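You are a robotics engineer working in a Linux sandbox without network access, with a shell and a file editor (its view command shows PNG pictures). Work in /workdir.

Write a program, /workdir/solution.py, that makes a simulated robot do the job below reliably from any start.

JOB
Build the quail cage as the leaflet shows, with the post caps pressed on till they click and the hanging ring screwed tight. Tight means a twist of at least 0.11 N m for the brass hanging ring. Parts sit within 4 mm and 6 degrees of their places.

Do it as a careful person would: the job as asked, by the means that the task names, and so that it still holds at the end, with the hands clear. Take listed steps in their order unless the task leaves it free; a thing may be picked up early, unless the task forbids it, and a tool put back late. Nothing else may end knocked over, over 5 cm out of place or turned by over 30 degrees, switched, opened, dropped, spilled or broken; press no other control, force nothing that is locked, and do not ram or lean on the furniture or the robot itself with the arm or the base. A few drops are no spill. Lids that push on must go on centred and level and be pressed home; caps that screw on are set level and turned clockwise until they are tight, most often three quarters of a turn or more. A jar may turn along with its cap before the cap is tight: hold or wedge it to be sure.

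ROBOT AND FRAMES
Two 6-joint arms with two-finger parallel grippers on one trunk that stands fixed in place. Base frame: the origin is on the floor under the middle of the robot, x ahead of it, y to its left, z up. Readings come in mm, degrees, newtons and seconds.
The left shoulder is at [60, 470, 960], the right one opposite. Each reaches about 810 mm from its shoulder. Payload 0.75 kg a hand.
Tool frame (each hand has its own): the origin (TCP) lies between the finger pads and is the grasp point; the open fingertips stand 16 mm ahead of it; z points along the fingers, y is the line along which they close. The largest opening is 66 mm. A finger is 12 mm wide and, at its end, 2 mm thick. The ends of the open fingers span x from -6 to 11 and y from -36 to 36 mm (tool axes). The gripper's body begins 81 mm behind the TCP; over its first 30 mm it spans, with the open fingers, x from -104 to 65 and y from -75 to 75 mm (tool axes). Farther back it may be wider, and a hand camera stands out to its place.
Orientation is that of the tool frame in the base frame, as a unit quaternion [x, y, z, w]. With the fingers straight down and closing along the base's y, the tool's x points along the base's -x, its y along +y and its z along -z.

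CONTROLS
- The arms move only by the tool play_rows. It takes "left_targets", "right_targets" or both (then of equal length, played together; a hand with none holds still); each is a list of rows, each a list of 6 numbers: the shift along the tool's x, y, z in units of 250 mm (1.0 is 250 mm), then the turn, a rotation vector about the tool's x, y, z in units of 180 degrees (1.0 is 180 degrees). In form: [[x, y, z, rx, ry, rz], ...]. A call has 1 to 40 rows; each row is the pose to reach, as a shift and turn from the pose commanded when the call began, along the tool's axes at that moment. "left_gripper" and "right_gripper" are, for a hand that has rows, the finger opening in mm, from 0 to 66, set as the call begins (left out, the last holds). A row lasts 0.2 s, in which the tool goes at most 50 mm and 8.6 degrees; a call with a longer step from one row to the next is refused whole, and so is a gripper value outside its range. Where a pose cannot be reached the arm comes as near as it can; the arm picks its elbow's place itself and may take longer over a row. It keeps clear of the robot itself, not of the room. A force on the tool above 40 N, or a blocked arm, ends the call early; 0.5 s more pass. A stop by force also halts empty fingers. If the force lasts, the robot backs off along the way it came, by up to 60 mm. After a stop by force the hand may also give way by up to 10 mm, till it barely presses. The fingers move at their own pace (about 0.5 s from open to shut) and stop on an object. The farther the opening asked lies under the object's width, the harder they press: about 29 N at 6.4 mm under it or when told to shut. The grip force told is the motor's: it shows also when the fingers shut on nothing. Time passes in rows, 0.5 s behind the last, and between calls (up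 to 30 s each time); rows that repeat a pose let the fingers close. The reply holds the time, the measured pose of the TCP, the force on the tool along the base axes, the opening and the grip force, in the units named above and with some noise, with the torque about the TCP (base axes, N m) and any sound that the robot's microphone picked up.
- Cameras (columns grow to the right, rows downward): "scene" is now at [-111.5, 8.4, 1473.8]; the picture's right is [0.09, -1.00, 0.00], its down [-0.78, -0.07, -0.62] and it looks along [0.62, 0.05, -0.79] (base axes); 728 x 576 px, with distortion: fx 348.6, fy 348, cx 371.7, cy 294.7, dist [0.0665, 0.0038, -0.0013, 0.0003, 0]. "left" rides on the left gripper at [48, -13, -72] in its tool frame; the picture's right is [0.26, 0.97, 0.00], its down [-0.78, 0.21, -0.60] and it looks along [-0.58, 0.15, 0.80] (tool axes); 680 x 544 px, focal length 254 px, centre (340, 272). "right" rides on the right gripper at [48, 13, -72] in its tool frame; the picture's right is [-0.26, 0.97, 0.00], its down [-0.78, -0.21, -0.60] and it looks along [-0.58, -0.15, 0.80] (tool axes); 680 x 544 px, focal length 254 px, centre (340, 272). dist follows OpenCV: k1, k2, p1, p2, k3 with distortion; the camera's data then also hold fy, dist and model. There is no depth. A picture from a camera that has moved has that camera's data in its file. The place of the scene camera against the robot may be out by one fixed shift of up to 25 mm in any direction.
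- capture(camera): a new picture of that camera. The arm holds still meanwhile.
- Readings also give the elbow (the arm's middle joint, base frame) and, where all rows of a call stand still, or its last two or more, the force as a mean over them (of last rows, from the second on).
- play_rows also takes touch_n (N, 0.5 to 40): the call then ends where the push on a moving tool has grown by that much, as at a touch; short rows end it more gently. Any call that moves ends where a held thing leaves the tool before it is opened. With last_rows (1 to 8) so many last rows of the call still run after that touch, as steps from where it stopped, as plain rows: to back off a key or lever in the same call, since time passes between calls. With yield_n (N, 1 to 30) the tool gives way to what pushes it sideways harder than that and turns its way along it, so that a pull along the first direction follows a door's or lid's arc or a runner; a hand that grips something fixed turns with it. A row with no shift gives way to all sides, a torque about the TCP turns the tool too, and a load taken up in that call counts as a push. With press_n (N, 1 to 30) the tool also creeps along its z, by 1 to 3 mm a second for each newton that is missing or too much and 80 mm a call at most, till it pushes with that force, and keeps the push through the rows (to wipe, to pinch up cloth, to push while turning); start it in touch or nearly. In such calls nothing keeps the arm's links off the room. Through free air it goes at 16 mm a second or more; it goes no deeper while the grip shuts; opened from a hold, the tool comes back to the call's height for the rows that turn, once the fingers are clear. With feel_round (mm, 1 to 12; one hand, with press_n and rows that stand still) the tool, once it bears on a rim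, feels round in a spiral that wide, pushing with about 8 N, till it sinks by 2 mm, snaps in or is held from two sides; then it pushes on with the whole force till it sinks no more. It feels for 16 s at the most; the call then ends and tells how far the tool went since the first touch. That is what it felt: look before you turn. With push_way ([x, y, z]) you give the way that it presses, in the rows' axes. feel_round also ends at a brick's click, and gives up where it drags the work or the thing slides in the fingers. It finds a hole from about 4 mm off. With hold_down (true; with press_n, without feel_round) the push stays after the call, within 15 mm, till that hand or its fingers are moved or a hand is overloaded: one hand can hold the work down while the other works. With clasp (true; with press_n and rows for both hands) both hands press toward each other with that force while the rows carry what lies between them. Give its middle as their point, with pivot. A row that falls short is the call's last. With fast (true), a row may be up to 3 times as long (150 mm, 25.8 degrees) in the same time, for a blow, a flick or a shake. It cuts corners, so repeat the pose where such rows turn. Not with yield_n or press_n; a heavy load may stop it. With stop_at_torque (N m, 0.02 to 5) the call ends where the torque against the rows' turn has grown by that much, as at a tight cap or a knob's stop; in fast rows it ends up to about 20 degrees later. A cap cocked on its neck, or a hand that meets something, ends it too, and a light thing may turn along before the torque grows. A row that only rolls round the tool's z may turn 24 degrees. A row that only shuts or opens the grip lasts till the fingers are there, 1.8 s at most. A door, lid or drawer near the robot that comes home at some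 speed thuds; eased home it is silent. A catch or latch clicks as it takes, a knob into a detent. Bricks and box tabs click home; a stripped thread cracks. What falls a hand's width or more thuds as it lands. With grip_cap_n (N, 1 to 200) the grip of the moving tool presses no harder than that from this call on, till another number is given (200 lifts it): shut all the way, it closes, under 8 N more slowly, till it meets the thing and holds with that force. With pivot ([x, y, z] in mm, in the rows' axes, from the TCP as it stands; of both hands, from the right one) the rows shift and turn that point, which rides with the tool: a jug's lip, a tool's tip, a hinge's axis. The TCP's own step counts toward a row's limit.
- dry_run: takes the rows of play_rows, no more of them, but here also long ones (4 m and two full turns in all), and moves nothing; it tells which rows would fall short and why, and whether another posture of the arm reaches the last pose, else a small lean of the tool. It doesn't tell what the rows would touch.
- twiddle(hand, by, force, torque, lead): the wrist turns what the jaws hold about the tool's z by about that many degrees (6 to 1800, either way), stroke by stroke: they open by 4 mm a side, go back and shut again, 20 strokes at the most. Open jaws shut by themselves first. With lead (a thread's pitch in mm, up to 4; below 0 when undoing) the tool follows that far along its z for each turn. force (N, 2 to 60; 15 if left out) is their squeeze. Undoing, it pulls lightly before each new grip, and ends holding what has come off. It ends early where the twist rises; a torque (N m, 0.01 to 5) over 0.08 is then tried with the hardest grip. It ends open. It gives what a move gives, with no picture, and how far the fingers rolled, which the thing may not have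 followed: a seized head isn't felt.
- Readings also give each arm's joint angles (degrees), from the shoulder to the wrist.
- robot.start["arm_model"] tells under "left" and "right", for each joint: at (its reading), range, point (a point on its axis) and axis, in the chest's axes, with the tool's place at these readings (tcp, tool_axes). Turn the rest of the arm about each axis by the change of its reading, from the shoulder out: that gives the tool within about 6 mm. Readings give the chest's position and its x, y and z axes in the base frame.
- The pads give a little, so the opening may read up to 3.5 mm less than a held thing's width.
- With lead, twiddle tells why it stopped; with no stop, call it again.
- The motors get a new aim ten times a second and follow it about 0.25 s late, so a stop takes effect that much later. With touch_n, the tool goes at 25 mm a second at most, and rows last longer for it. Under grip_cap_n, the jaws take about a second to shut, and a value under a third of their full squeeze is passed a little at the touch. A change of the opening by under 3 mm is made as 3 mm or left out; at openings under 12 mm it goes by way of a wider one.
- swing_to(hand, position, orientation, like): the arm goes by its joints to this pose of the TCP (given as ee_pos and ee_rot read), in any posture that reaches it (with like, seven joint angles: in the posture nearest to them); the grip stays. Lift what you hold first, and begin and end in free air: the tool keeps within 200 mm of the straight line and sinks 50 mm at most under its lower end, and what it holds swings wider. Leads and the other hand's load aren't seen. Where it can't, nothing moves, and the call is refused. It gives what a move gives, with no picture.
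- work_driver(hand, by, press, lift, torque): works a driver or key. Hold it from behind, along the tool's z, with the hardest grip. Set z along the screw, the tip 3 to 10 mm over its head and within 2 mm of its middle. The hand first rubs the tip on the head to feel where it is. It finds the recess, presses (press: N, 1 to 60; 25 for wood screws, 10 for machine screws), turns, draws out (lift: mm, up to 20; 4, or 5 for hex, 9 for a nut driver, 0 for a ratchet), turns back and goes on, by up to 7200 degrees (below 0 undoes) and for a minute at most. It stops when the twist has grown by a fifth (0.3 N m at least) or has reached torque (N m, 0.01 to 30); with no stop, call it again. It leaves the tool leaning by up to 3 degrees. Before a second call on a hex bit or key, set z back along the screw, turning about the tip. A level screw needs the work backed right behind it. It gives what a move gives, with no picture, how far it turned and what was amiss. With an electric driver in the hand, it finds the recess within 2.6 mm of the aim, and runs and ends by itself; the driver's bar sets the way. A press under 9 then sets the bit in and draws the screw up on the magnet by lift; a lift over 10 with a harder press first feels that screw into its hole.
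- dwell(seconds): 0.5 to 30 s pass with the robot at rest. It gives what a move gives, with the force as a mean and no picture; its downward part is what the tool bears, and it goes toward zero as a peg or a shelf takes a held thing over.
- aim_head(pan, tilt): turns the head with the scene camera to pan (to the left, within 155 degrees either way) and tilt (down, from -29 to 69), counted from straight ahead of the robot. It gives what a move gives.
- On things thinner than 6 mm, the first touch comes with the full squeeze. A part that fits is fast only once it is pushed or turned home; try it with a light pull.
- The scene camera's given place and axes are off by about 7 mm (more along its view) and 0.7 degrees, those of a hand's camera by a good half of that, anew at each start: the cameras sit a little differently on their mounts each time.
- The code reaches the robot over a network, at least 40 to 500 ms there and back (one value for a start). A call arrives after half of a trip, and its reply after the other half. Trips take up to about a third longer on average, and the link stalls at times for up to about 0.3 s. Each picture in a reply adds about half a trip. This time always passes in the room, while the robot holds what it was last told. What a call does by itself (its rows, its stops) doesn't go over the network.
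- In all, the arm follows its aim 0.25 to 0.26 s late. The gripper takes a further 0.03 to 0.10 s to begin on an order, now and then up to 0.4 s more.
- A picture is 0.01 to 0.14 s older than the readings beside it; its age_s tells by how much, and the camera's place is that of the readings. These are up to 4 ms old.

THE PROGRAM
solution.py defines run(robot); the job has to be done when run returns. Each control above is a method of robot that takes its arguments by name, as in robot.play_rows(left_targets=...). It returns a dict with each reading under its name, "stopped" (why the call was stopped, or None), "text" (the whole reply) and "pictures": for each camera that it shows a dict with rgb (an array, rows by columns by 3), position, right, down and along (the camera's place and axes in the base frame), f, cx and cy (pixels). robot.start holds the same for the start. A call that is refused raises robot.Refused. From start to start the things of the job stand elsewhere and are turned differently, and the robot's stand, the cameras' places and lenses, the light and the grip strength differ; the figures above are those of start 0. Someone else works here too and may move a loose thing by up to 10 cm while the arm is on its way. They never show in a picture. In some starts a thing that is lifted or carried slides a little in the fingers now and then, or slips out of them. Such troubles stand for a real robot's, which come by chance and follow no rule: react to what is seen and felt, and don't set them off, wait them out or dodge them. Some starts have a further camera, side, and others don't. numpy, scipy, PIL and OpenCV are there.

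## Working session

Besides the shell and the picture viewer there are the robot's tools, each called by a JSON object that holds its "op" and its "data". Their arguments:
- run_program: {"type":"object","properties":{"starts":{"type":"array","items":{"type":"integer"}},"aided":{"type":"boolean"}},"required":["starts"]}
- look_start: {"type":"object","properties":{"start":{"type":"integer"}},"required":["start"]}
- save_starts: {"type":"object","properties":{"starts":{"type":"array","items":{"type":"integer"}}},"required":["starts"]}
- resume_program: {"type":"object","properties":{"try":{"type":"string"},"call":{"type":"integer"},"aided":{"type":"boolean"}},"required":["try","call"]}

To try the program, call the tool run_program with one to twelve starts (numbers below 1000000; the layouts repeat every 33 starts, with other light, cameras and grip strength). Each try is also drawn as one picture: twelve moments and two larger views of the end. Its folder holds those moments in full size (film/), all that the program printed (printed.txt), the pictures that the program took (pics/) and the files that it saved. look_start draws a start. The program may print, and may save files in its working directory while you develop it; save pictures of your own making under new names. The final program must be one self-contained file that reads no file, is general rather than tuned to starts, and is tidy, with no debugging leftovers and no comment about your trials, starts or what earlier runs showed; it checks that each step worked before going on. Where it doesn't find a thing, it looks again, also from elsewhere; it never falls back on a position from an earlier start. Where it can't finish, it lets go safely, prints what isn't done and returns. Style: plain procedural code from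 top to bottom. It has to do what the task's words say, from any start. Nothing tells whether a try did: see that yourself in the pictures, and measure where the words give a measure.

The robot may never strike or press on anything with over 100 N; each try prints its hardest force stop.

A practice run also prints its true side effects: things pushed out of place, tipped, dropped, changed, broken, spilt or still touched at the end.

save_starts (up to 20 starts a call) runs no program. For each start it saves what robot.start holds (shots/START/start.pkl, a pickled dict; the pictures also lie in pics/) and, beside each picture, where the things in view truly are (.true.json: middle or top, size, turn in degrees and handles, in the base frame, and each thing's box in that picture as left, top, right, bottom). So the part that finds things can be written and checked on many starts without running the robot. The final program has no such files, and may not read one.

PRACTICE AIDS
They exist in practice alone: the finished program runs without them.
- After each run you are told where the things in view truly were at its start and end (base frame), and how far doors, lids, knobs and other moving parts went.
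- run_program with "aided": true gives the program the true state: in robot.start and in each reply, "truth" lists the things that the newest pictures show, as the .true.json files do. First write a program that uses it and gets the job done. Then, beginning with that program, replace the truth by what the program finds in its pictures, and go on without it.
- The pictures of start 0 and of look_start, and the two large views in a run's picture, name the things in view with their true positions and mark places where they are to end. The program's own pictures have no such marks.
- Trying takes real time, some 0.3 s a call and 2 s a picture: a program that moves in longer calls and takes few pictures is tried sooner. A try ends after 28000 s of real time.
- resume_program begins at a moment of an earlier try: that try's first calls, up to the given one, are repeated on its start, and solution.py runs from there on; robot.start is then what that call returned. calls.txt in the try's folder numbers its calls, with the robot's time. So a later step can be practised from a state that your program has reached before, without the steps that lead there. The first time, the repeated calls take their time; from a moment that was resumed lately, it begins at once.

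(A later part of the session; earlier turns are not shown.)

```bash
cd /workdir; cat src/g_handle.py
```

```text
# ---------------------------------------------------------------- planning grasps

ROUND = range(0, 360, 15)
PAD_X, BACK = 2.7, 45.0  # the middle of the pads in the tool's frame; the length of the straight approach


def grasps_at(points, yaws, tilts, best_tilt, width, depth=9.0, rolls=(0, 180), cost=0.0):
    """Grasps: tool poses in a part's frame, with their costs. The pads meet the points depth ahead of the TCP."""
    return [SimpleNamespace(pose=pose(point - R @ [PAD_X, 0, depth], R), point=point, width=width,
                            wide=min(width + 18, 66), ajar=min(width + 13, 66),
                            cost=cost + abs(tilt - best_tilt) / 60 + abs(point[0]) / 80)
            for point in np.array(points, float) for yaw in yaws for tilt in tilts
            for R in [pointing(yaw, tilt, roll) for roll in rolls]]


def make_grasps():
    grasps = {name: grasps_at([(0, 0, 24)], ROUND, (0, 12, 24, 36, 48), 0, 2 * r) for name, r in CUP_RADIUS.items()}
    grasps["post"] = grasps_at([(0, 0, POST_TOP - 22)], range(0, 360, 90), range(0, 100, 10), 20, 22, 6)
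    for grasp in grasps["post"]:
        grasp.cost += 0.5 * (grasp.pose[2, 0] > 0.2)  # from above, the camera does not see the post's foot
    for name, h in PANEL_HEIGHT.items():
        grasps[name] = grasps_at([(x, 0, h - 6) for x in range(-48, 49, 16)], (0, 180), range(0, 70, 10), 0, 6, 11)
    grasps["roof"] = grasps_at([(0, 0, 62)], ROUND, (0, 10, 20, 30, 40, 50), 0, 25)
    grasps["cap"] = (grasps_at([(0, 0, 12)], ROUND, range(0, 141, 8), 48, 20.5, 11)
                     + grasps_at([(0, 0, 15.5)], ROUND, [90], 90, 31.5, 10, (90, 270), 1.5))
    grasps["ring"] = (grasps_at([(0, 0, EYE_MIDDLE)], (90, 270), range(54, 141, 6), 64, 2 * (EYE + WIRE), 12)
                      + grasps_at([(0, 0, 7)], (90, 270), range(60, 141, 10), 105, 2 * BARREL[0], 10, cost=0.3)
                      + grasps_at([(0, 0, 9)], (0, 180), (0,), 0, 2 * BARREL[0], 10))
    return grasps


def awkwardness(hand, tool, rise, on_tool, world, open_world=None):
    """The cost of working at a tool pose, coming along the fingers and leaving upward or the reverse."""
    poses = [tool, lifted(tool, rise), tool @ pose([0, 0, -BACK]), tool @ pose([0, 0, -15]), lifted(tool, rise / 2)]
    postures, gap = [], 25.0
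    for M in poses:
        postures.append(reach(hand, M))
        if postures[-1] is None or np.abs(postures[-1] - postures[0]).max() > 75:
            return np.inf
    for k, q in enumerate(postures):
        gap = min(gap, room(hand, q, on_tool, world if k in (1, 4) or open_world is None else open_world))
        if gap < 1.0:
            return np.inf
    return max(map(strain, postures)) + max(1 - gap / 10, 0)


def seat_for(hand, grasp, job, world, memory):
    """The cheapest seat for a part held in this grasp: cost, the seat's number, and the height to let go at."""
    on_tool, options = hand_balls(hand, grasp.ajar), []
    for k, seat in enumerate(job.seats()):
        tool = seat @ grasp.pose
        key = hand, grasp.ajar, np.rint(tool * [20, 20, 20, 0.5]).astype(int).tobytes()
        if key not in memory:
            memory[key] = np.inf, 0
            for drop in job.drops if reach(hand, lifted(tool, job.hover)) is not None else ():
                cost = awkwardness(hand, lifted(tool, drop), job.hover - drop, on_tool, world)
                if cost < np.inf:
                    memory[key] = cost + drop / 20, drop
                    break
        options.append((memory[key][0], k, memory[key][1]))
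    return min(options, default=(np.inf, 0, 0))


def ways_to_take(job, M):
    """The hands and grasps, cheapest first, that may take a part lying at the pose M, judged by reach alone."""
    options = []
    for grasp in filter(job.suits, W.grasps[kind(job.name)]):
        tool = M @ grasp.pose
        if abs(tool[2, 1]) < 0.4 and tool[2, 2] < 0.02:
            cost, postures = grasp.cost + 3 * abs(tool[2, 1]), [(hand, reach(hand, tool)) for hand in HANDS]
            options += [(cost + strain(q), cost, hand, grasp) for hand, q in postures if q is not None]
    return sorted(options, key=lambda option: option[0])


def rise_of(name):
    """How far a part is lifted straight up to come free."""
    return 45 if name in PANELS else 35


def plan(job):
    """The best hand and grasp for taking a part to one of the job's seats, or None."""
    name, best, memory = job.name, None, {}
    M, world, open_world = where(name), solids(without=name), solids()
    for least, cost, hand, grasp in ways_to_take(job, M):
        if best and least > best.cost - 0.15:
            break
        cost += awkwardness(hand, M @ grasp.pose, rise_of(name), hand_balls(hand, grasp.wide), world,
                            world if name in CAPS + ["ring"] else open_world)
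        if cost < (best.cost if best else np.inf):
            placing, seat, drop = seat_for(hand, grasp, job, world, memory)
            if cost + placing < (best.cost if best else np.inf):
                best = SimpleNamespace(cost=cost + placing, hand=hand, grasp=grasp, seat=seat, drop=drop)
    return best


# ---------------------------------------------------------------- taking and setting down

TIPS = [(PAD_X, 0, 12)]
SLIP = np.array([0.8, 0.1, 0.8, 0.2, 1.0, 0.2])  # how a part may shift in the fingers between two looks
NUDGE = np.array([1.0, 1.0, 0.1, 0.1, 0.1, 1.5])  # and how on the table


def landmarks():
    return [name for name in ["floor", *W.placed] if known(name) and name in POSTS + ["floor", "roof"]]


def holder(name):
    return next((hand for hand in HANDS if W.arm[hand].held == name), None)


def spot(name, cameras, spread, others=()):
    """Looks at a part, and further round if it is not where it was. Tells whether it was seen."""
    loosen(name, spread)
    shares = look(cameras, list(dict.fromkeys([*landmarks(), *others, name])))
    if others and not any(found(shares[other]) for other in others):
        loosen("floor", NUDGE * [3, 3, 0, 0, 0, 1])
        shares = refit(list(shares))
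    for factor in (3, 8):
        if not found(shares[name]):
            loosen(name, factor * spread)
            shares = refit([name])
    return found(shares[name])


def lose(name):
    """Forgets where a part is, and looks for it in the last pictures."""
    W.hints, W.bodies[name].present = [where(name)[:3, 3]], False
    for pic in W.pics:
        W.hints += discover(pic, [name])


def take(name, hand, grasp):
    """Closes the fingers, which stand open before the part, on it."""
    arm = W.arm[hand]
    for distance in (BACK, 22):
        if distance < BACK:
            slide(hand, where(name) @ grasp.pose @ pose([0, 0, -distance]))
        if not spot(name, [hand], NUDGE):
            lose(name)
            raise Trouble(f"the {name} is not where it was")
    tool = where(name) @ grasp.pose
    settle(hand, tool @ pose([0, 0, -16]), TIPS, 1.5, 2)
    slide(hand, tool, 0.2)
    settle(hand, tool, TIPS, 0.9, 3)
    set_fingers(hand, 0)
    if not grasp.width - 5 < arm.opening < grasp.width + 3:
        raise Trouble(f"the fingers missed the {name}")
    local = inv(where(hand)) @ where(name)
    point, across = carry(local, grasp.point), local[:3, :3] @ grasp.pose[:3, 1]
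    R = turn(np.degrees(cross(across, np.array([0, 1.0, 0])))) @ local[:3, :3]
    arm.held, arm.grasp = name, grasp
    put(name, hand, pose(point * [1, 0, 1] - R @ grasp.point, R), [1, 0.4, 1, 1, 1.5, 1])


def post_observer(hand, job, grasp, number, drop, afresh=False):
    """Takes the other hand to where it will see the part go in."""
    seat = job.seats()[number]
    poses = [lifted(seat, job.entry + 7), lifted(seat, job.hover), lifted(seat, drop), where(job.name)]
    tools = [M @ grasp.pose for M in poses]
    postures = [backward(hand, tool) for tool in tools + [tools[2] @ pose([0, 0, -BACK])]]
    busy = [arm_balls(hand, q, hand_balls(hand, grasp.ajar)) for q in postures if q is not None]
    keys = carry(lifted(seat, job.entry), job.keys)
    subjects = {mate: subject_at(keys[[norm(keys - where(mate)[:3, 3], axis=1).argmin()]], where(mate),
                                 [1.5, 1.5, 1, 0.5, 0.5, 0.7]) for mate in job.mates}
    subjects[job.name] = subject_at(keys, tools[0], [1.5, 1.5, 1.5, 0.5, 2.5, 0.5])
    watch(OTHER[hand], subjects, busy, {job.name: poses[0]}, afresh)


def fetch(job, choice):
    name, hand, grasp = job.name, choice.hand, choice.grasp
    tool = where(name) @ grasp.pose
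    make_way(hand, [tool, tool @ pose([0, 0, -BACK]), lifted(tool, rise_of(name))])
    travel(hand, reach(hand, tool @ pose([0, 0, -BACK])), grasp.wide)
    if job.mates:
        post_observer(hand, job, grasp, choice.seat, choice.drop)
    take(name, hand, grasp)
    slide(hand, lifted(where(hand), rise_of(name)), 0.2, free=False)


def tool_for(hand, seat):
    """The tool pose that has the held part at the seat."""
    return seat @ inv(where(W.arm[hand].held)) @ where(hand)


def height_over(name, seat):
    return where(name)[2, 3] - seat[2, 3]


def lower(hand, job, seat, end):
    """Lowers the held part in steps to the height end over its seat. Returns the height at which it came to rest."""
    name, height = job.name, job.entry + 5
    for _ in range(24):
        rest = height_over(name, seat)
        inserted = rest < job.entry - 3
        if rest < end + 0.8 or rest - height > (job.push if inserted else 5):
            break
        if inserted:
            seat = pose((where(name) - seat)[:3, 3] * [0.7, 0.7, 0]) @ seat
        step = 25 if rest < job.entry - 12 and rest - height < 2 else 3
        height = max(height - step, min(height - 2, end + 1))
        slide(hand, tool_for(hand, lifted(seat, height)), 0.2, free=height > job.entry + 1)
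    return height_over(name, seat)


def set_down(hand, job):
    """Carries the held part to a seat and lowers it in. Returns the seat's number."""
    name, arm, cameras = job.name, W.arm[hand], [hand, OTHER[hand]] if job.mates else [hand]
    spot(name, [hand], SLIP)
    held = SimpleNamespace(pose=inv(where(name)) @ where(hand), ajar=arm.grasp.ajar)
    cost, number, drop = min(seat_for(hand, grasp, job, solids(without=name), {}) for grasp in (held, arm.grasp))
    goal = reach(hand, tool_for(hand, lifted(job.seats()[number], job.hover)))
    if cost == np.inf or goal is None:
        raise Trouble(f"the {name} cannot be brought to its place")
    tool = tool_for(hand, lifted(job.seats()[number], drop))
    make_way(hand, [forward(hand, goal), tool, tool @ pose([0, 0, -BACK])])
    travel(hand, goal)
    spot(name, cameras, SLIP, job.mates)
    for count in range(5):
        if job.mates:
            if count % 2:
                post_observer(hand, job, held, number, drop, afresh=True)
            slide(hand, tool_for(hand, lifted(job.seats()[number], job.entry + 7)))
            spot(name, cameras, SLIP / 2, job.mates)
        seat, keys = job.seats()[number], carry(inv(where(hand)) @ where(name), job.keys)
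        settle(hand, tool_for(hand, lifted(seat, job.entry + 5)), keys, 0.8 if job.mates else 2, 4)
        if job.fasten(hand, seat) if job.fasten else lower(hand, job, seat, drop) < drop + 2.8:
            return number
        slide(hand, tool_for(hand, lifted(seat, job.entry + 12)), 0.2, free=False)
        loosen("floor", NUDGE / 2)
        loosen(name, 1.5 * SLIP)
    raise Trouble(f"the {name} does not go into its place")


def let_go(hand, parent, M, spread):
    """Opens the fingers and draws them back; the part is then taken to lie at the pose M."""
    arm, name = W.arm[hand], W.arm[hand].held
    set_fingers(hand, arm.grasp.ajar)
    arm.held = None
    put(name, parent, inv(where(parent)) @ M, spread)
    slide(hand, where(hand) @ pose([0, 0, -BACK]), free=arm.anchored)
    if not arm.anchored:
        anchor(hand)


def bring(job, choice):
    """Takes a part, sets it down on one of the job's seats and checks that it stays there."""
    name = job.name
    if not holder(name):
        fetch(job, choice)
    hand = holder(name)
    number = set_down(hand, job)
    let_go(hand, job.base, job.seats()[number], job.play)
    loosen("floor", NUDGE / 2)
    if not spot(name, [hand, OTHER[hand]] if job.mates else [hand], np.multiply(job.play, 0.5), job.mates):
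        lose(name)
        raise Trouble(f"the {name} did not stay in its place")
    if job.mates and norm(carry(where(name), job.keys) - carry(job.seats()[number], job.keys), axis=1).max() > 4:
        raise Trouble(f"the {name} is not fully in its place")


def deliver(name, stages):
    """Does the first of the jobs that stages() gives. The later ones lay the part so that earlier ones can be done."""
    allowed = 9
    for _ in range(4):
        hunt([name], W.hints)
        for rank, job in enumerate(stages()[:allowed]):
            choice = None if holder(name) else plan(job)
            if choice or holder(name) and job.suits(W.arm[holder(name)].grasp) and rank == W.rank:
                break
        else:
            break
        W.rank = allowed = rank
        bring(job, choice)
        if rank == 0:
            return
    raise Trouble(f"no grasp brings the {name} to its place")
```

```bash
cd /workdir; cat src/h_job.py src/z_run.py; cat dev/t2.py dev/hook.py dev/lg.py
```

```text
# ---------------------------------------------------------------- making room

def new_job(name, seats, entry, base="floor", mates=(), keys=((0, 0, 0),), hover=None, drops=(0,),
            play=(0.5, 0.5, 1, 0.5, 0.5, 1), suits=bool, push=5, fasten=None):
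    """A part and where it is to go. seats() gives the poses that will do; entry is the height over the seat at
    which it meets its mates, with its points keys; it is carried in at the height hover and may be let go at the
    heights drops; play is how much it may then lie off its seat on the body base. suits(grasp) sifts the grasps,
    and fasten(hand, seat) puts it on where lowering alone does not."""
    return SimpleNamespace(name=name, seats=seats, entry=entry, base=base, mates=list(mates), keys=np.array(keys, float),
                           hover=hover or entry + 18, drops=drops, play=play, suits=suits, push=push, fasten=fasten)


def spun(M, yaws):
    return [M @ flat(0, 0, 0, yaw) for yaw in yaws]


def building_place():
    """Where both arms reach round the cage: between the racks, at the front edge of the table. The gate goes in
    with the left arm, so on the right half of the table the cage is turned with its front towards that arm."""
    racks, yaw = where("racks"), yaw_of(where("floor"))
    y = np.clip(90.0, racks[1, 3] - 35, racks[1, 3] + 60)
    yaws = [yaw + wrap(square - yaw) for square in ((180, 270) if y < 70 else (0, 90, 180, 270))]
    return flat(racks[0, 3] + 338, y, TABLE + FLOOR, min(yaws, key=lambda square: abs(square - yaw)))


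def floor_way():
    """Poses of the floor from where it lies to the building place. It is turned in the middle of the lane."""
    floor, racks = where("floor"), where("racks")
    stops, twist = [floor, W.site], abs(wrap(yaw_of(W.site) - yaw_of(floor)))
    if twist > 8:
        square = yaw_of(floor) - wrap(yaw_of(floor) - yaw_of(W.site), 90)
        ahead = [(480, square), (385, square)] if abs(wrap(square - yaw_of(W.site))) > 1 else [(450, square)]
        ahead = [(x, yaw) for x, yaw in ahead if floor[0, 3] > racks[0, 3] + x + 20]
        if not ahead or abs(wrap(square - yaw_of(W.site))) > 1:
            ahead.append((385, yaw_of(W.site)))
        stops[1:1] = [flat(racks[0, 3] + x, racks[1, 3] + 14, TABLE + FLOOR, yaw) for x, yaw in ahead]
    way = [floor]
    for a, b in zip(stops, stops[1:]):
        count = int(norm((b - a)[:3, 3]) / 22 + abs(wrap(yaw_of(b) - yaw_of(a))) / 7) + 1
        way += [between(a, b, k / count) for k in range(1, count + 1)]
    return way


def off_the_floor(point, poses):
    """Least distance of a point from the floor at these poses."""
    return min(norm(np.maximum(np.abs(carry(inv(M), point)[:2]) - 105, 0)) for M in poses)


def free_spots(name, hand, near, wanted):
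    """A few wanted places on the table with room for the hand, the nearest to the point near first."""
    world = solids(without=name)
    spots = carry(where("racks"), [(x, y, 0) for x in range(280, 600, 20) for y in range(-560, 590, 20)])
    spots[:, 2] = TABLE
    inward = unit((SHOULDER[hand] - spots) * [1, 1, 0])
    for height, radius, lean in ((30, 55, 0), (110, 70, 0), (170, 85, 0), (100, 70, 85))[:3 if name in WELLS else 4]:
        balls = np.c_[spots + height * UP + lean * inward, np.full(len(spots), radius)]
        clear = gaps(world, balls) >= min(height - radius, 0) - 0.01
        spots, inward = spots[clear], inward[clear]
    chosen = []
    for place in sorted(filter(wanted, spots), key=lambda place: norm(place - near)):
        if len(chosen) < 5 and all(norm(place - other) > 45 for other in chosen):
            chosen.append(place)
    return chosen


def distance_from(hand, point):
    return norm((point - SHOULDER[hand])[:2])


def own_side(hand, point, least=90):
    """Whether a point lies beside the cage on the side of this hand."""
    return SENSE[hand] * (W.site[1, 3] - point[1]) > 105 + least and distance_from(hand, point) < 620


def lay_job(name, hand, near, wanted, standing=False):
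    """Lays a small part on a free spot, caps and ring with their heads towards the hand's shoulder."""
    seats = []
    for place in free_spots(name, hand, near, wanted):
        if standing or name in WELLS:
            seats += spun(pose(place), ROUND)
        else:
            yaw = np.degrees(np.arctan2(*(SHOULDER[hand] - place)[1::-1]))
            rests = spun(LYING[kind(name)], (0, 180) if name == "ring" else ROUND)
            level = max(rests, key=lambda rest: rest[2, :2] @ where(name)[2, :2] if name == "ring" or
                        abs(where(name)[2, 2]) < 0.7 else 0)
            seats += [flat(*place, yaw + more) @ level for more in (0, -15, 15, -30, 30)]
    return new_job(name, lambda: seats, 0.0, base=None, hover=35, play=(2, 2, 0.2, 0.2, 0.2, 5))


def side_job(name, hand, standing=False):
    """Lays a small part on the hand's side, out of the way of the floor."""
    way, least = floor_way(), 240 if name in WELLS else 380
    return lay_job(name, hand, where(name)[:3, 3] * [0.5, 1, 1] + [150, 0, 0], standing=standing, wanted=lambda place: (
        own_side(hand, place, 45 if name in WELLS else 90) and least < distance_from(hand, place) < 570
        and off_the_floor(place, way) > 50))


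def middle_job(name, hand):
    """Lays a small part where the hand can take it over from the other one."""
    return lay_job(name, hand, np.array([300, 0, TABLE]), lambda place: distance_from(hand, place) < 650)


def nearer_hand(name):
    return min(HANDS, key=lambda hand: distance_from(hand, where(name)[:3, 3]))


def in_the_way(name):
    point = middle_ball(name, where(name))[0, :3]
    return (off_the_floor(point, floor_way()[1:]) < min(off_the_floor(point, [where("floor")]) - 3, breadth(name) / 2 + 14)
            or off_the_floor(point, [W.site]) < (50 if name in WELLS else 75))


def clear_away(name, hand=None):
    """Takes a small part out of the floor's way, or to the side of a given hand. One that no hand can get at
    is left for later."""
    hunt([name], W.hints)
    if holder(name) or in_the_way(name) or hand and not own_side(hand, where(name)[:3, 3], 50):
        hands = [hand] if hand else sorted(HANDS, key=lambda side: side != nearer_hand(name))

        def stages():
            jobs = [side_job(name, side) for side in hands]
            seats = [seat for job in jobs for seat in job.seats()]
            jobs[0].seats = lambda: seats
            return [jobs[0], middle_job(name, hands[0])]

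        if holder(name) or any(map(plan, stages())):
            deliver(name, stages)


def pinch_floor(way):
    """The hand and grasp on the wood between two wells that take the floor farthest along its way."""
    world, options, wells = solids(without="floor"), [], np.array(list(WELLS.values()))
    for a, b in zip(wells, np.roll(wells, 1, axis=0)):
        across, width = unit((b - a) * [1, 1, 0]), norm((b - a)[:2]) - a[2] - b[2]
        point, yaw = a * [1, 1, 0] + across * (a[2] + width / 2) - 9 * UP, np.degrees(np.arctan2(*across[1::-1]))
        for grasp in grasps_at([point], (yaw - 90, yaw + 90), range(0, 50, 8), 0, width, 16):
            for hand in HANDS:
                costs, on_tool = [], hand_balls(hand, grasp.wide)
                for M in way:
                    cost = awkwardness(hand, M @ grasp.pose, 10, on_tool, world)
                    if cost == np.inf:
                        break
                    costs.append(cost)
                if len(costs) > 1:
                    options.append((grasp.cost + max(costs) - 4 * len(costs) / len(way), hand, grasp))
    if not options:
        raise Trouble("no grasp moves the floor")
    return min(options, key=lambda option: option[0])[1:]


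def floor_is_placed():
    return norm((where("floor") - W.site)[:2, 3]) < 7 and abs(wrap(yaw_of(where("floor")) - yaw_of(W.site))) < 4


def pull_floor(hand, grasp):
    """Draws the pinched floor along its way in short legs, as long as the pinch and the reach allow."""
    world, on_tool = solids(without="floor"), hand_balls(hand, grasp.wide)
    for _ in range(12):
        hold = inv(where("floor")) @ where(hand)
        slip = yaw_of(hold @ inv(grasp.pose))
        if floor_is_placed() or abs(slip) > 12:
            return
        hold = pose([*hold[:2, 3], grasp.pose[2, 3] - 1.5], turn([0, 0, slip]) @ grasp.pose[:3, :3])
        tools = [M @ hold for M in floor_way()[1:4]]
        costs = [awkwardness(hand, tool, 10, on_tool, world) for tool in tools] + [np.inf]
        tools = tools[:costs.index(np.inf)]
        if not tools:
            return
        drive(hand, [backward(hand, tool) for tool in tools], 0.25, free=False)
        moved = where(hand) @ inv(hold)
        put("floor", None, flat(*moved[:2, 3], TABLE + FLOOR, yaw_of(moved)), [2, 2, 0.2, 0, 0, 3])
        if not spot("floor", [hand], NUDGE * [1, 1, 0, 0, 0, 1.5]):
            return


def draw_floor():
    """Pinches the wood between two wells and draws the floor to the building place."""
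    for _ in range(7):
        hunt(["floor"], W.hints)
        if floor_is_placed():
            return
        hand, grasp = pinch_floor(floor_way())
        make_way(hand, [M @ grasp.pose for M in floor_way()])
        travel(hand, reach(hand, where("floor") @ grasp.pose @ pose([0, 0, -BACK])), grasp.wide)
        if spot("floor", [hand], NUDGE):
            settle(hand, where("floor") @ grasp.pose @ pose([0, 0, -16]), TIPS, 1.5, 3)
            slide(hand, where("floor") @ grasp.pose, 0.2)
            set_fingers(hand, 0)
            if abs(W.arm[hand].opening - grasp.width) < 7:
                pull_floor(hand, grasp)
            set_fingers(hand, grasp.ajar)
            slide(hand, where(hand) @ pose([0, 0, -BACK]))
        if not spot("floor", [hand], 2 * NUDGE):
            lose("floor")
    raise Trouble("the floor does not come to the building place")


# ---------------------------------------------------------------- the steps of the leaflet

def cup_job(name):
    x, y, _ = WELLS[name]
    return new_job(name, lambda: spun(where("floor") @ pose([x, y, -WELL_DEPTH]), ROUND), WELL_DEPTH,
                   mates=["floor"], hover=WELL_DEPTH + 36)


def post_job(name, corner):
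    return new_job(name, lambda: spun(where("floor") @ pose(CORNER * QUARTERS[corner]), range(0, 360, 90)), TENON,
                   mates=["floor"], keys=[(0, 0, -TENON)], hover=TENON + 32, play=(0.3, 0.3, 1, 1, 1, 1.5), push=14)


def panel_job(name, corners, rest=0.0):
    posts = [W.post_at[corner] for corner in corners]

    def seats():
        a, b = (carry(where(post), [0, 0, POST_TOP]) for post in posts)
        yaw = np.degrees(np.arctan2(*(b - a)[1::-1]))
        return spun(flat(*(a + b)[:2] / 2, where("floor")[2, 3] + rest, yaw), (0, 180))

    return new_job(name, seats, POST_TOP - rest, mates=posts, keys=[(-78, 0, 0), (78, 0, 0)],
                   hover=PEG_TOP - rest + 12, drops=range(0, 70, 8), play=(0.7, 0.7, 2, 0.7, 0.3, 0.5), push=8)


def roof_job():
    posts = [W.post_at[corner] for corner in range(4)]

    def seats():
        floor = where("floor")
        pegs = carry(inv(floor), [carry(where(post), [0, 0, PEG_TOP]) for post in posts])
        twist = np.degrees(np.mean([cross(corner, peg)[2] for corner, peg in zip(QUARTERS, pegs)]) / (2 * CORNER))
        return spun(floor @ flat(*pegs.mean(0)[:2], POST_TOP, twist), range(0, 360, 90))

    return new_job("roof", seats, PEG_TOP - POST_TOP, mates=posts, keys=CORNER * np.array(QUARTERS),
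                   play=(0.7, 0.7, 1, 0.3, 0.3, 0.4))


def place(job):
    deliver(job.name, lambda: [job])
    W.placed.append(job.name)


def corner_point(corner):
    return carry(where("floor"), CORNER * QUARTERS[corner])


def place_post():
    """Puts the nearest post into the free socket that is hardest to reach."""
    name = next(post for post in POSTS if post not in W.placed)
    free = [corner for corner in range(4) if corner not in W.post_at]
    corner = max(free, key=lambda k: distance_from("right", corner_point(k)))
    place(post_job(name, corner))
    W.post_at[corner] = name


SIDES = {"left": (1, 2), "back": (0, 1), "right": (3, 0), "front": (2, 3)}


def place_wall(side):
    """Slides a wall in. The wall that is farthest off in its rack is kept for the side that suits it best."""
    walls = [name for name in PANELS[2:] if name not in W.placed]
    if len(walls) > 1 and not any(map(holder, walls)):
        sides = list(SIDES)[list(SIDES).index(side):3]
        plans = [plan(panel_job(walls[-1], SIDES[other])) for other in sides]
        if np.argmin([choice.cost if choice else np.inf for choice in plans]) == 0:
            walls.reverse()
    place(panel_job(max(walls, key=lambda wall: holder(wall) is not None), SIDES[side]))


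# ---------------------------------------------------------------- the whole job

def begin(robot):
    start = robot.start
    W.robot, W.x, W.P, W.bodies, W.arm = robot, np.zeros(0), np.zeros((0, 0)), {}, {}
    W.placed, W.post_at, W.hints, W.pics, W.rank = [], {}, [], [], 0
    W.shapes, W.grasps, W.dice = make_shapes(), make_grasps(), np.random.default_rng(0)
    W.gain = {camera: np.ones(3) for camera in HANDS + ("scene",)}
    put("trunk", None, np.eye(4), np.zeros(6))
    put("scene eye", None, camera_pose(start["pictures"]["scene"]), [14, 14, 14, 0.7, 0.7, 0.7])
    for hand in HANDS:
        q = joints_read(hand, start)
        mount = inv(forward(hand, q, False)) @ camera_pose(start["pictures"][hand])
        W.arm[hand] = SimpleNamespace(
            q=q, aim=q, way=np.zeros(6, int), lag=LAG.copy(), local_lag=0 * LAG, anchored=False, held=None, grasp=None,
            opening=start[hand + "_opening"], mount=mount, lens=lens_of(hand, start["pictures"][hand]),
            offset=new_block(JOINT_OFFSET), play=new_block(JOINT_PLAY))
        put(hand + " base", None, pose(SHOULDER[hand]), [4.5, 4.5, 4, 0.35, 0.35, 0])
        put(hand + " eye", hand, mount, [4.5, 4.5, 5.5, 0.35, 0.35, 0.35])
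    for hand in HANDS:
        fit(develop(hand, start["pictures"][hand]), hand)
        W.arm[hand].lens.hidden = finger_mask(W.arm[hand].lens)


def survey():
    """Finds all parts, and with them the errors of the arms."""
    for hand in HANDS:
        anchor(hand)
        rise = line(hand, where(hand), lifted(where(hand), 1040 - where(hand)[2, 3]))
        if rise and where(hand)[2, 3] < 1020:
            drive(hand, rise)
        park(hand)
    pic = develop("scene", capture("scene"))
    if not find_racks(pic):
        raise Trouble("the racks are not found")
    for name in ("roof", "floor"):
        discover(pic, [name])
    hunt(PARTS, [place for name in ("cap", "dish", "blue") for place in blobs(pic, name)], first=HANDS * 3)
    W.site = building_place()


def make_room():
    """Clears the floor's way. Each arm gets a cap, and the ring goes to the arm that can stand over the roof."""
    hands = {"ring": min(HANDS, key=lambda hand: distance_from(hand, W.site[:3, 3]))}
    for hand in HANDS:
        hands[min((cap for cap in CAPS if cap not in hands), key=lambda cap: distance_from(hand, where(cap)[:3, 3]))] = hand
    for name in sorted(SMALL, key=lambda name: (name in hands, name not in WELLS)):
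        attempt(clear_away, name, hands.get(name))


def recover():
    """Frees the hands after a step that did not work."""
    for hand in HANDS:
        arm = W.arm[hand]
        if arm.held and arm.opening < arm.grasp.width - 5:
            name, arm.held = arm.held, None
            W.hints, W.bodies[name].present = [where(name)[:3, 3]], False
            W.bodies[name].parent = None
        if not arm.held and arm.opening < 60:
            set_fingers(hand, min(arm.opening + 14, 66))
        if room(hand, angles(hand), tool_balls(hand), solids(without=hand)) < 12:
            slide(hand, lifted(where(hand), 25) if arm.held else where(hand) @ pose([0, 0, -30]), free=False)
        if not arm.anchored:
            anchor(hand)


def attempt(step, *arguments):
    """Does a step, with up to three more tries."""
    for _ in range(3):
        try:
            return step(*arguments)
        except Trouble as trouble:
            print("Trying again:", trouble)
            recover()
    return step(*arguments)


def build():
    for name in WELLS:
        if name not in W.placed:
            attempt(place, cup_job(name))
    for _ in range(4 - len(W.post_at)):
        attempt(place_post)
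    for side in list(SIDES)[sum(name in W.placed for name in PANELS):3]:
        attempt(place_wall, side)
    for job in (panel_job("gate", SIDES["front"]), panel_job("door", SIDES["front"], PANEL_HEIGHT["gate"]), roof_job()):
        if job.name not in W.placed:
            attempt(place, job)
def dev_run(robot):
    STOP=os.environ.get('STOP','@STOP@');DV.quiet=@QUIET@
    if not RESUME:
        begin(robot);survey()
        for h in HANDS:say(h,W.x[W.arm[h].offset],W.x[W.bodies[h+' base'].block],W.x[W.bodies[h+' eye'].block])
        say('racks',where('racks')[:2,3],'floor',where('floor')[:2,3],round(yaw_of(where('floor'))),'site',W.site[:2,3],round(yaw_of(W.site)))
    if STOP=='survey':return
    if 'floor' not in W.placed:
        make_room();attempt(draw_floor);W.placed.append('floor')
    if STOP=='floor':return
    build()
# ---- development instrumentation (never in the final file)
import pickle,time,traceback,os
np.set_printoptions(precision=2,suppress=True,linewidth=200)
DV=SimpleNamespace(n=0,log=[],truth={},t0=time.time(),quiet=False)
class Proxy:
    def __init__(s,r):s.r=r;s.start=r.start;s.Refused=r.Refused
    def __getattr__(s,k):
        def f(**a):
            r=getattr(s.r,k)(**a);DV.n+=1
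            if r.get('truth'):DV.truth=r['truth']
            if r.get('stopped'):say('STOPPED',k,r['stopped'])
            t=r.get('text','')
            for w in('click','thud','crack','sound'):
                if w in t:say('SOUND',[l for l in t.split('\n') if w in l]);break
            return r
        return f
_print=print
def say(*a):
    with open('log.txt','a') as f:_print(f'[{DV.n} {getattr(W,"reply",{}).get("clock",0):.0f}s]',*a,file=f)
def print(*a,**k):say('PRINT',*a);_print(f'[{DV.n}]',*a,flush=True)
def off6(M,G):return np.r_[(M-G)[:3,3],turn_of(M[:3,:3]@G[:3,:3].T)].round(1)
def wrap_(name,after=None,before=None):
    f=globals()[name]
    def g(*a,**k):
        b=before(*a,**k) if before else None
        r=f(*a,**k)
        if after:after(r,b,*a,**k)
        return r
    globals()[name]=g
def overlay(pic,names=None,sc=1):
    im=cv2.resize(np.clip(pic.rgb,0,255).astype(np.uint8)[:,:,::-1],None,fx=sc,fy=sc,interpolation=cv2.INTER_CUBIC);C=where(pic.eye);w=solids();b=arm_balls_seen(pic.camera)
    for n in names or [n for n in W.bodies if known(n)]:
        v=visible_edges(pic,C,n,where(n),w,b)
        if not len(v.u):continue
        o,c=edge_offsets(pic,v,1.)
        for p,ok in zip(v.u,(c>0)&(abs(o)<1)):cv2.circle(im,tuple(int(a) for a in np.rint((p+.5)*sc-.5)),1 if sc>1 else 0,(0,255,0) if ok else (255,0,255),-1)
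    return im
def state():return {k:v for k,v in vars(W).items() if k not in('robot','shapes','grasps','pics','reply')}
def ck(tag):
    pickle.dump((DV.n,state()),open(f'ck_{DV.n}.pkl','wb'));say('CK',tag,'wall %.0f cpu %.0f'%(time.time()-DV.t0,time.process_time()))
TN=dict(floor='floor',roof='roof',dish='dish',blue='blue',yellow='yellow',post='corner post',wall='wall',gate='gate',door='door',cap='cap',ring='ring')
def tr(names):
    out=[]
    for n in names:
        if not known(n) or len(names)>8:continue
        h=W.shapes[kind(n)].hull;c=carry(where(n),(h.min(0)+h.max(0))/2)
        T=[t for t in DV.truth if TN[kind(n)] in t['name']]
        if T:
            t=min(T,key=lambda t:norm(c-t['centre']))
            if norm(c-t['centre'])<40:out.append(f"{n}{(c-t['centre']).round(1)}t{t['tilt']}/{np.degrees(np.arccos(min(where(n)[2,2],1))):.1f}")
    if out:say('      est-true',*out)
def _look(r,b,cams,names):
    say('look',''.join(c[0] for c in cams),' '.join(f"{k.replace(' ','')}={v*100:.0f}" for k,v in r.items() if v is not None),*[f'{n}:{off6(where(n),M)}' for n,M in b[0].items() if abs(off6(where(n),M)).max()>1.5 and len(names)<12])
    tr(names)
    for i,p in enumerate(W.pics):
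        k=DV.n-len(W.pics)+1+i;cv2.imwrite(f'o_{k:04d}.jpg',overlay(p,list(r),2),[1,75])
    open(f'st_{DV.n}.pkl','wb').write(pickle.dumps((DV.n,pickle.loads(b[1]),cams,names)))
wrap_('look',_look,lambda cams,names:({n:where(n) for n in names},pickle.dumps(state())))
def _disc(r,b,pic,names):
    new=[n for n in b if known(n)]
    if b:say('  discover',pic.camera,*[f'{n}{where(n)[:3,3].round()}' for n in new],'scans',*DV.scans)
    DV.scans=[]
DV.scans=[]
wrap_('discover',_disc,lambda pic,names:missing(names))
wrap_('scan',lambda r,b,pic,n,s:r[0] and DV.scans.append(f'{n[:3]}{r[0]*100:.0f}'))
def _drive(r,b,hand,path,pace=0,opening=None,free=True):
    a=W.arm[hand];DV.log.append((DV.n,hand,b,a.q.copy(),a.aim.copy(),a.way.copy(),free,a.held,path[-1]-joint_error(hand),W.reply[hand+'_force'],W.reply[hand+'_wrist_torque']))
    if not DV.quiet:say(' ',hand[0],forward(hand,path[-1])[:3,3].round(1),'err',off6(where(hand),forward(hand,path[-1])),'F',W.reply[hand+'_force'],'' if free else 'c')
wrap_('drive',_drive,lambda hand,*a,**k:(W.arm[hand].q.copy(),W.arm[hand].aim.copy()))
wrap_('set_fingers',lambda r,b,h,o:say('  fingers',o,W.arm[h].opening,W.reply[h+'_finger_force']))
wrap_('anchor',lambda r,b,h:say('  anchor',h,W.arm[h].q-W.arm[h].aim))
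wrap_('plan',lambda c,b,job,*a:say('plan',job.name,c and (c.hand,float(round(c.cost,2)),'tilt',int(np.degrees(np.arccos(-c.grasp.pose[2,2]))+.5),'w',c.grasp.width,c.grasp.point,'drop',c.drop)))
wrap_('lower',lambda r,b,*a:say('  lowered to %.1f'%r))
wrap_('attempt',None,lambda f,*a:ck(f.__name__+' '+' '.join(str(getattr(x,'name',x)) for x in a)))
def run(robot):
    _dog(DOG);robot=Proxy(robot)
    try:
        if RESUME:
            DV.n,st=pickle.load(open(RESUME,'rb'));vars(W).update(st);W.robot=robot;W.shapes=make_shapes();W.grasps=make_grasps();W.reply=robot.start
        dev_run(robot)
        print('FINISHED')
    except Exception as e:say(traceback.format_exc());print("END",repr(e))
    finally:
        pickle.dump(DV.log,open('log.pkl','wb'));ck('end')
import sys,re,glob,numpy as np
run,a,b=sys.argv[1],int(sys.argv[2]),int(sys.argv[3]);mv='m' in sys.argv[4:];out=[]
for l in open(glob.glob(f'/workdir/runs/{run}')[0]+'/log.txt'):
    m=re.match(r'\[(\d+) \d+s\] *(.*)',l)
    if not m or not a<=int(m[1])<=b:continue
    t=re.sub(r' +',' ',m[2]).replace('[ ','[').replace(' ]',']')
    if re.match(r'[lr] \[',t) and not mv or t.startswith(('anchor','plan')) and 'p' not in sys.argv[4:] and not mv:continue
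    if t.startswith('fingers') and not mv and not t.startswith('fingers 0'):continue
    if t.startswith('est-true'):
        E=[(n,np.array(list(map(float,v.split()))),tt) for n,v,tt in re.findall(r'(\w+(?: \d)?)\[(.*?)\](t\S+)',t[9:])];f=[e for e in E if e[0]=='floor']
        out[-1]+=' |'+(f' F{f[0][1][:2]}' if f else '')+''.join(f' {n}{(v-(f[0][1] if f else 0)).round(1)}{tt}' for k,(n,v,tt) in enumerate(E) if n!='floor' and(k==len(E)-1 or abs(v-(f[0][1] if f else 0)).max()>2.5));out[-1]=re.sub(r' +',' ',out[-1]);continue
    if t.startswith('look'):t=re.sub(r'racks=\d+ ','',t[5:]).replace('post','p').replace('floor','f').replace('wall','w')
    if t.startswith('CK'):t=t.split(' wall ')[0] if 'place wall' not in t else t
    out.append(m[1]+' '+t[:230])
print('\n'.join(out))
```

```bash
cd /workdir; ls runs | tail -8; for s in 2 6 19 10; do echo == $s; grep -E "PRINT|STOPPED|CK|SOUND" runs/011_start$s/log.txt | cut -c1-150 | sed 's/ wall [0-9]* cpu/ cpu/' | awk 'NR>8' | head -60; done
```

```text
010_start19
010_start2
010_start6
011_start0
011_start10
011_start19
011_start2
011_start6
== 2
[128 240s] CK clear_away cap 2 right cpu 24
[128 240s] CK draw_floor  cpu 24
[201 344s] PRINT Trying again: the floor does not come to the building place
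[229 383s] CK place dish cpu 34
[264 442s] CK place blue cpu 36
[309 501s] CK place yellow cpu 39
[344 548s] CK place_post  cpu 42
[374 585s] CK place_post  cpu 44
[432 667s] PRINT Trying again: the post 1 does not go into its place
[482 735s] PRINT Trying again: the post 1 does not go into its place
[543 805s] PRINT Trying again: the post 1 does not go into its place
[609 897s] PRINT END Trouble('the post 1 does not go into its place')
[609 897s] CK end cpu 58
== 6
[87 150s] CK draw_floor  cpu 12
[135 224s] CK place dish cpu 18
[168 271s] CK place blue cpu 21
[200 320s] CK place yellow cpu 24
[234 366s] CK place_post  cpu 26
[271 418s] CK place_post  cpu 29
[324 482s] CK place_post  cpu 32
[383 556s] CK place_post  cpu 35
[414 599s] CK place_wall left cpu 38
[452 657s] CK place_wall back cpu 41
[466 683s] PRINT Trying again: the left arm finds no clear way
[496 727s] CK place_wall right cpu 44
[539 793s] PRINT Trying again: the wall 1 is not fully in its place
[580 845s] CK place gate cpu 49
[621 905s] PRINT Trying again: the gate is not fully in its place
[623 908s] PRINT Trying again: no grasp brings the gate to its place
[624 910s] PRINT Trying again: no grasp brings the gate to its place
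[625 911s] PRINT END Trouble('no grasp brings the gate to its place')
[625 911s] CK end cpu 54
== 19
[122 221s] CK draw_floor  cpu 16
[146 258s] CK place dish cpu 18
[180 310s] CK place blue cpu 21
[216 367s] CK place yellow cpu 23
[252 422s] CK place_post  cpu 26
[286 478s] CK place_post  cpu 29
[325 541s] CK place_post  cpu 31
[375 622s] CK place_post  cpu 34
[410 676s] CK place_wall left cpu 38
[480 790s] PRINT Trying again: the wall 0 is not fully in its place
[521 855s] CK place_wall back cpu 46
[568 939s] CK place_wall right cpu 48
[621 1017s] PRINT Trying again: the wall 1 is not fully in its place
[638 1049s] PRINT Trying again: the left arm finds no clear way
[641 1053s] PRINT Trying again: the left arm finds no clear way
[691 1124s] CK place gate cpu 55
[696 1138s] STOPPED play_rows stopped in row 5 (left hand): the force on the tool passed its limit at 49 N (the readings are from after the stop); the
[696 1140s] PRINT Trying again: the left arm was stopped: stopped in row 5 (left hand): the force on the tool passed its limit at 49 N (the readings a
[701 1145s] STOPPED play_rows stopped in row 5 (left hand): the force on the tool passed its limit at 51 N (the readings are from after the stop); the
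[701 1147s] PRINT Trying again: the left arm was stopped: stopped in row 5 (left hand): the force on the tool passed its limit at 51 N (the readings a
[706 1152s] STOPPED play_rows stopped in row 6 (left hand): the force on the tool passed its limit at 41 N (the readings are from after the stop); the
[706 1154s] PRINT Trying again: the left arm was stopped: stopped in row 6 (left hand): the force on the tool passed its limit at 41 N (the readings a
[711 1159s] STOPPED play_rows stopped in row 5 (left hand): the force on the tool passed its limit at 46 N (the readings are from after the stop); the
[711 1162s] PRINT END Trouble('the left arm was stopped: stopped in row 5 (left hand): the force on the tool passed its limit at 46 N (the readings ar
[711 1162s] CK end cpu 60
== 10
[95 159s] CK draw_floor  cpu 14
[140 230s] CK place dish cpu 19
[174 272s] CK place blue cpu 22
[210 323s] CK place yellow cpu 24
[246 375s] CK place_post  cpu 27
[277 416s] CK place_post  cpu 28
[310 463s] CK place_post  cpu 30
[347 514s] CK place_post  cpu 32
[380 561s] CK place_wall left cpu 34
[380 561s] PRINT Trying again: no grasp brings the wall 2 to its place
[381 563s] PRINT Trying again: no grasp brings the wall 2 to its place
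[382 565s] PRINT Trying again: no grasp brings the wall 2 to its place
[382 565s] PRINT END Trouble('no grasp brings the wall 2 to its place')
[382 565s] CK end cpu 35
```

```bash
cd /workdir; python3 dev/lg.py 011_start2 128 230 | cut -c1-200; echo; python3 dev/lg.py 011_start2 374 432 m | cut -c1-200
```

```text
128 l f=35 cap0=93 cap 0:[2.9 -4.5 0. 0. -0. 4.4] | F[-3.7 3. ] cap 0[-3.7 -0.7 -0.2]t87/86.2
128 CK clear_away cap 2 right
128 CK draw_floor
130 l f=81 | F[-4.9 2.9]
135 fingers 0 28.9 32.8
137 l f=14 | F[-9.7 2.7]
140 l f=83 f:[3.6 2.6 -0. 0. 0.1 -1.] | F[-6.4 3.2]
142 l f=76 f:[1.5 -1.6 0.1 0.1 -0. -0.6] | F[-5. 1.6]
146 fingers 0 27.7 32.2
148 l f=21 | F[-9.5 1.5]
151 l f=85 f:[3.7 2.6 -0.1 -0. -0. -1.4] | F[-5.5 3.7]
153 l f=90 | F[-4.9 2.7]
156 fingers 0 28.1 27.5
158 l f=16 | F[-10.5 1.6]
161 l f=85 f:[4.8 1.6 0.1 0.1 -0.1 20.] | F[-4.7 3.2]
163 l f=89 | F[-5. 2.3]
166 fingers 0 28.1 26.0
168 l f=21 | F[-11.4 0.8]
171 l f=88 f:[1.3 1.7 -0. 0.1 -0.1 -0.7] | F[-5.1 2.9]
173 l f=88 | F[-5.3 2.4]
176 fingers 0 28.9 27.8
178 l f=10 | F[-10.8 0.2]
181 l f=87 f:[-1.1 3.6 0.4 -0.1 -0.1 -1.9] | F[-4.9 2.6]
183 l f=92 | F[-4.8 2.5]
186 fingers 0 27.3 30.6
188 l f=18 | F[-9.2 0.3]
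191 l f=65 f:[2.9 1.9 -0. -0.1 -0.1 20.7] | F[-5.2 1.2]
193 l f=81 | F[-6.3 2.1]
196 fingers 0 29.6 28.4
198 l f=28 | F[-2.8 -8.4]
201 l f=66 f:[-3.8 10. -0.1 0.1 0.1 -18.9] | F[-6.6 1.7]
201 PRINT Trying again: the floor does not come to the building place
205 l f=86 | F[-7. 2.1]
208 fingers 0 27.7 32.5
210 l f=18 | F[-11.3 0. ]
213 l f=86 f:[-3.5 2.3 0.1 -0.1 0.1 1.9] | F[-7.1 2. ]
215 l f=80 | F[-6.3 2.2]
220 fingers 0 27.7 32.8
222 l f=87 | F[-5.4 3.4]
224 l f=76 | F[-5.7 4. ]
226 l f=70 | F[-4.3 3.6]
229 l f=75 f:[-1.7 0.2 0.1 0. 0.1 -0.2] | F[-6. 3.8]
229 CK place dish

374 rl f=61 p0=85 | F[-6.9 2.6] post 0[-0.5 0.1 -1.3]t0/0.3
374 CK place_post
374 plan post 1 ('right', 0.31, 'tilt', 30, 'w', 22, array([0., 0., 118.]), 'drop', 0)
375 r [454.8 -211.1 916.5] err [1.9 2.7 1.2 0.2 0. -0.3] F [1.8, 0.7, 4.0] 
376 l [292.7 194.9 848.3] err [-2.2 1. 2.5 -0.1 0.5 -0.2] F [-7.6, 5.3, 1.3] 
377 r f=47 p0=96 p1=74 | F[-6.8 2.4] post 1[ 1.8 -1.4 -0.1]t0/0.0
378 r [455.1 -200.7 896.5] err [-0.3 -0.1 -1. 0. 0.1 -0.] F [0.6, 0.2, 4.9] 
379 r f=35 p0=87 p1=61 | F[-6.8 2.4] post 1[ 1.7 -1.3 -0.1]t0/0.1
380 r [455.1 -197.6 891.3] err [1. -0. -0.4 0.1 -0.2 0.2] F [-9.8, -4.2, 1.0] 
381 r [454.9 -189.6 877.4] err [0.1 0.7 -0.5 0.2 -0.1 -0.1] F [2.7, -0.4, 4.4] 
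382 fingers 0 21.1 33.0
383 r [454.8 -188.6 911.8] err [-0.1 1.2 -0.3 -0. -0. 0.2] F [0.4, -0.1, -6.9] c
384 r f=62 p1=40 | F[-6.7 2.3] post 1[ 2. -1.8 25.5]t1/0.2
386 r [248.5 140.5 932.2] err [0.5 2.2 -2.3 0.1 -0.2 0.1] F [-6.8, -18.9, -2.9] 
388 rl f=29 p0=92 p1=71 p 1:[1.4 -2. -1. -2.7 0.2 -1.5] | F[-6.6 2.3] post 1[ 0. 0.5 23.1]t2/2.6
389 r [247. 139. 908.8] err [1.3 2.6 15.4 1.8 -0.3 -0.1] F [5.4, 16.2, 5.7] 
391 rl f=50 p0=91 p1=42 | F[-7.7 3.7] post 1[ 1.6 0.8 21.4]t1/2.1
392 r [246.6 138.2 906.5] err [1.8 1.5 17. 1.7 -0.5 -0.1] F [6.1, 14.4, 7.1] 
393 r [246.6 138.2 906.5] err [2.3 4. 17.4 2.1 -0.5 -0.5] F [-4.5, -14.3, 6.8] 
394 r [246.6 138.2 906.5] err [1.7 3.7 17.2 1.8 -0.5 -0.1] F [-2.7, -7.4, 10.2] 
395 r [246.6 138.2 906.5] err [1.6 3.7 17.1 1.8 -0.5 -0.3] F [1.0, 2.1, 15.9] 
395 lowered to 36.2
396 r [246.6 138.2 913.5] err [1.1 3. 10.1 1.5 -0.6 0.1] F [1.5, 3.0, 12.9] c
398 l [200.3 254. 913.3] err [0.7 2. -1.2 0. -0. 0.8] F [7.5, -7.5, 0.2] 
399 r [246.6 138.2 908.5] err [1.4 3.5 15.2 1.9 -0.5 -0.4] F [1.1, 2.1, 18.2] 
401 rl f=62 p0=87 p1=87 p 1:[0.1 -6.3 -0.8 -2.5 -0.3 -0.4] | F[-7.4 2.9] post 1[-0.2 -1.5 21.1]t1/1.0
402 r [246. 136.9 907.8] err [0.9 0.7 16. 1. -0.4 -0.4] F [3.8, 11.3, 8.5] 
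403 r [246. 136.9 907.8] err [0.9 1.7 16. 1.6 -0.5 -0.4] F [-0.4, -1.3, 16.6] 
404 r [246. 136.9 907.8] err [2.2 3.9 15.9 1.9 -0.3 -0.1] F [-3.3, -8.0, 13.2] 
405 r [246. 136.9 907.8] err [2.2 3.8 15.9 1.9 -0.3 -0.1] F [2.1, 1.4, 18.2] 
405 lowered to 35.0
406 r [246. 136.9 914.8] err [2. 2.3 8.8 1.2 -0.2 -0.2] F [-1.3, -4.5, 14.6] c
407 r [246. 136.9 909.8] err [1.8 3.5 13.8 1.5 -0.6 -0.4] F [3.9, 9.1, 21.6] 
409 rl f=55 p0=72 p1=83 f:[-1.3 0.4 -0.1 0. -0.1 2.3] p 0:[-4.8 3.8 0. 0. -0.1 2.3] p 1:[-0.3 -2.4 0.8 -1.9 0.1 -0.3] | F[-8.8 3.3] post 0[-3.3 2.7 -1.2]t0/0.2 post 1[ 1.2 0.1 21.3]t1/0.7
410 r [240.9 132.2 907.1] err [4. -0.4 16.5 1.5 -1. 0.2] F [6.7, 12.0, 7.2] 
411 r [240.9 132.2 907.1] err [3.4 2.5 16.2 1.8 -0.7 -0.] F [-2.8, -10.8, 12.9] 
412 r [240.9 132.2 907.1] err [3.3 2.7 16.2 1.9 -0.7 -0.2] F [3.0, 3.6, 20.1] 
413 r [240.9 132.2 907.1] err [2.7 1.9 16.2 1.6 -0.6 -0.] F [3.9, 6.1, 23.0] 
413 lowered to 35.3
414 r [240.9 132.2 914.1] err [1.3 1.9 9.3 0.7 -0.8 -0.1] F [-3.1, -9.5, 12.2] c
416 l [352.9 264.2 918.] err [-2.8 2. 1.6 0.5 0.4 -0.2] F [-10.8, 0.9, 0.7] 
417 r [240.9 132.2 909.1] err [1. 3.6 14. 1.7 -0.7 -0.1] F [3.7, 6.3, 20.5] 
419 rl f=69 p0=88 p1=80 f:[1.7 -1. -0. -0.1 -0.1 -2.1] p 0:[4.8 -4. -0.1 -0. -0.1 -2.1] p 1:[1.4 -2.7 0.5 -1.3 -0.1 -0.3] | F[-7. 2.3] post 1[-0.7 -0.9 21.1]t3/1.0
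420 r [245. 134.1 906.9] err [2.4 3. 16.3 1.9 0.4 -1.1] F [6.0, 11.2, 24.6] 
421 r [245. 134.1 906.9] err [0.3 3.3 16.2 1.7 -0.5 -0.4] F [2.8, 3.1, 21.6] 
422 r [245. 134.1 906.9] err [0.2 3.1 16.2 1.7 -0.6 0.] F [2.0, 5.2, 23.7] 
423 r [245. 134.1 906.9] err [1.4 1.7 16.2 1.5 -0.2 -0.4] F [2.0, 5.7, 24.3] 
423 lowered to 35.3
424 r [245. 134.1 913.9] err [0.4 1.4 8.9 0.8 -0.6 0.] F [-2.7, -8.3, 13.3] c
425 r [245. 134.1 908.9] err [0.7 1.3 13.9 1.2 -0.5 0.] F [-0.7, -2.7, 20.7] 
427 rl f=54 p0=32 p1=78 p 0:[-2.8 2.6 0.2 -0. -0.1 1.4] | F[-7.6 2.8] post 0[-2.7 1.9 -1.2]t0/0.3 post 1[ 1.6 0.7 20.2]t2/1.8
428 r [242.1 132.6 907.5] err [0.8 2.8 14.9 1.6 -0.6 -0.] F [1.9, 4.4, 22.2] 
429 r [242.1 132.6 907.5] err [1. 2. 15. 1.4 -0.5 -0.2] F [3.5, 5.8, 22.5] 
430 r [242.1 132.6 907.5] err [1. 1. 14.7 1.2 -0.5 0.] F [0.0, 0.2, 21.4] 
431 r [242.1 132.6 907.5] err [1.3 1. 14.4 1.4 -0.5 -0.2] F [0.2, -5.5, 21.8] 
431 lowered to 33.6
432 r [242.1 132.6 914.5] err [1.3 2.5 7.4 0.7 -0.4 0.2] F [-3.0, -10.3, 11.9] c
432 PRINT Trying again: the post 1 does not go into its place
```

```bash
cd /workdir; cat show.py; python3 show.py 3 0.45 runs/011_start2/o_0379.jpg runs/011_start2/o_0384.jpg runs/011_start2/o_0400.jpg runs/011_start2/o_0401.jpg runs/011_start2/o_0158.jpg runs/011_start2/o_0161.jpg
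```

```text
import cv2,sys,numpy as np
# show.py cols scale files[:x0,y0,x1,y1][@rot]
cols=int(sys.argv[1]);sc=float(sys.argv[2]);ims=[]
for a in sys.argv[3:]:
    rot=a.endswith('@');a=a.rstrip('@')
    f,*c=a.split(':');im=cv2.imread(f)
    if c: x0,y0,x1,y1=map(int,c[0].split(','));im=im[y0:y1,x0:x1]
    if rot: im=im[::-1,::-1]
    im=cv2.resize(im,None,fx=sc,fy=sc,interpolation=cv2.INTER_CUBIC if sc>1 else cv2.INTER_AREA)
    cv2.putText(im,f.split('/')[-1][:-4],(3,14),0,.5,(0,0,255),1);ims.append(im)
H=max(i.shape[0] for i in ims);W=max(i.shape[1] for i in ims)
ims=[cv2.copyMakeBorder(i,0,H-i.shape[0],0,W-i.shape[1],0) for i in ims]
while len(ims)%cols: ims.append(ims[0]*0)
cv2.imwrite('/workdir/v/a.png',np.vstack([np.hstack(ims[i:i+cols]) for i in range(0,len(ims),cols)]))
```

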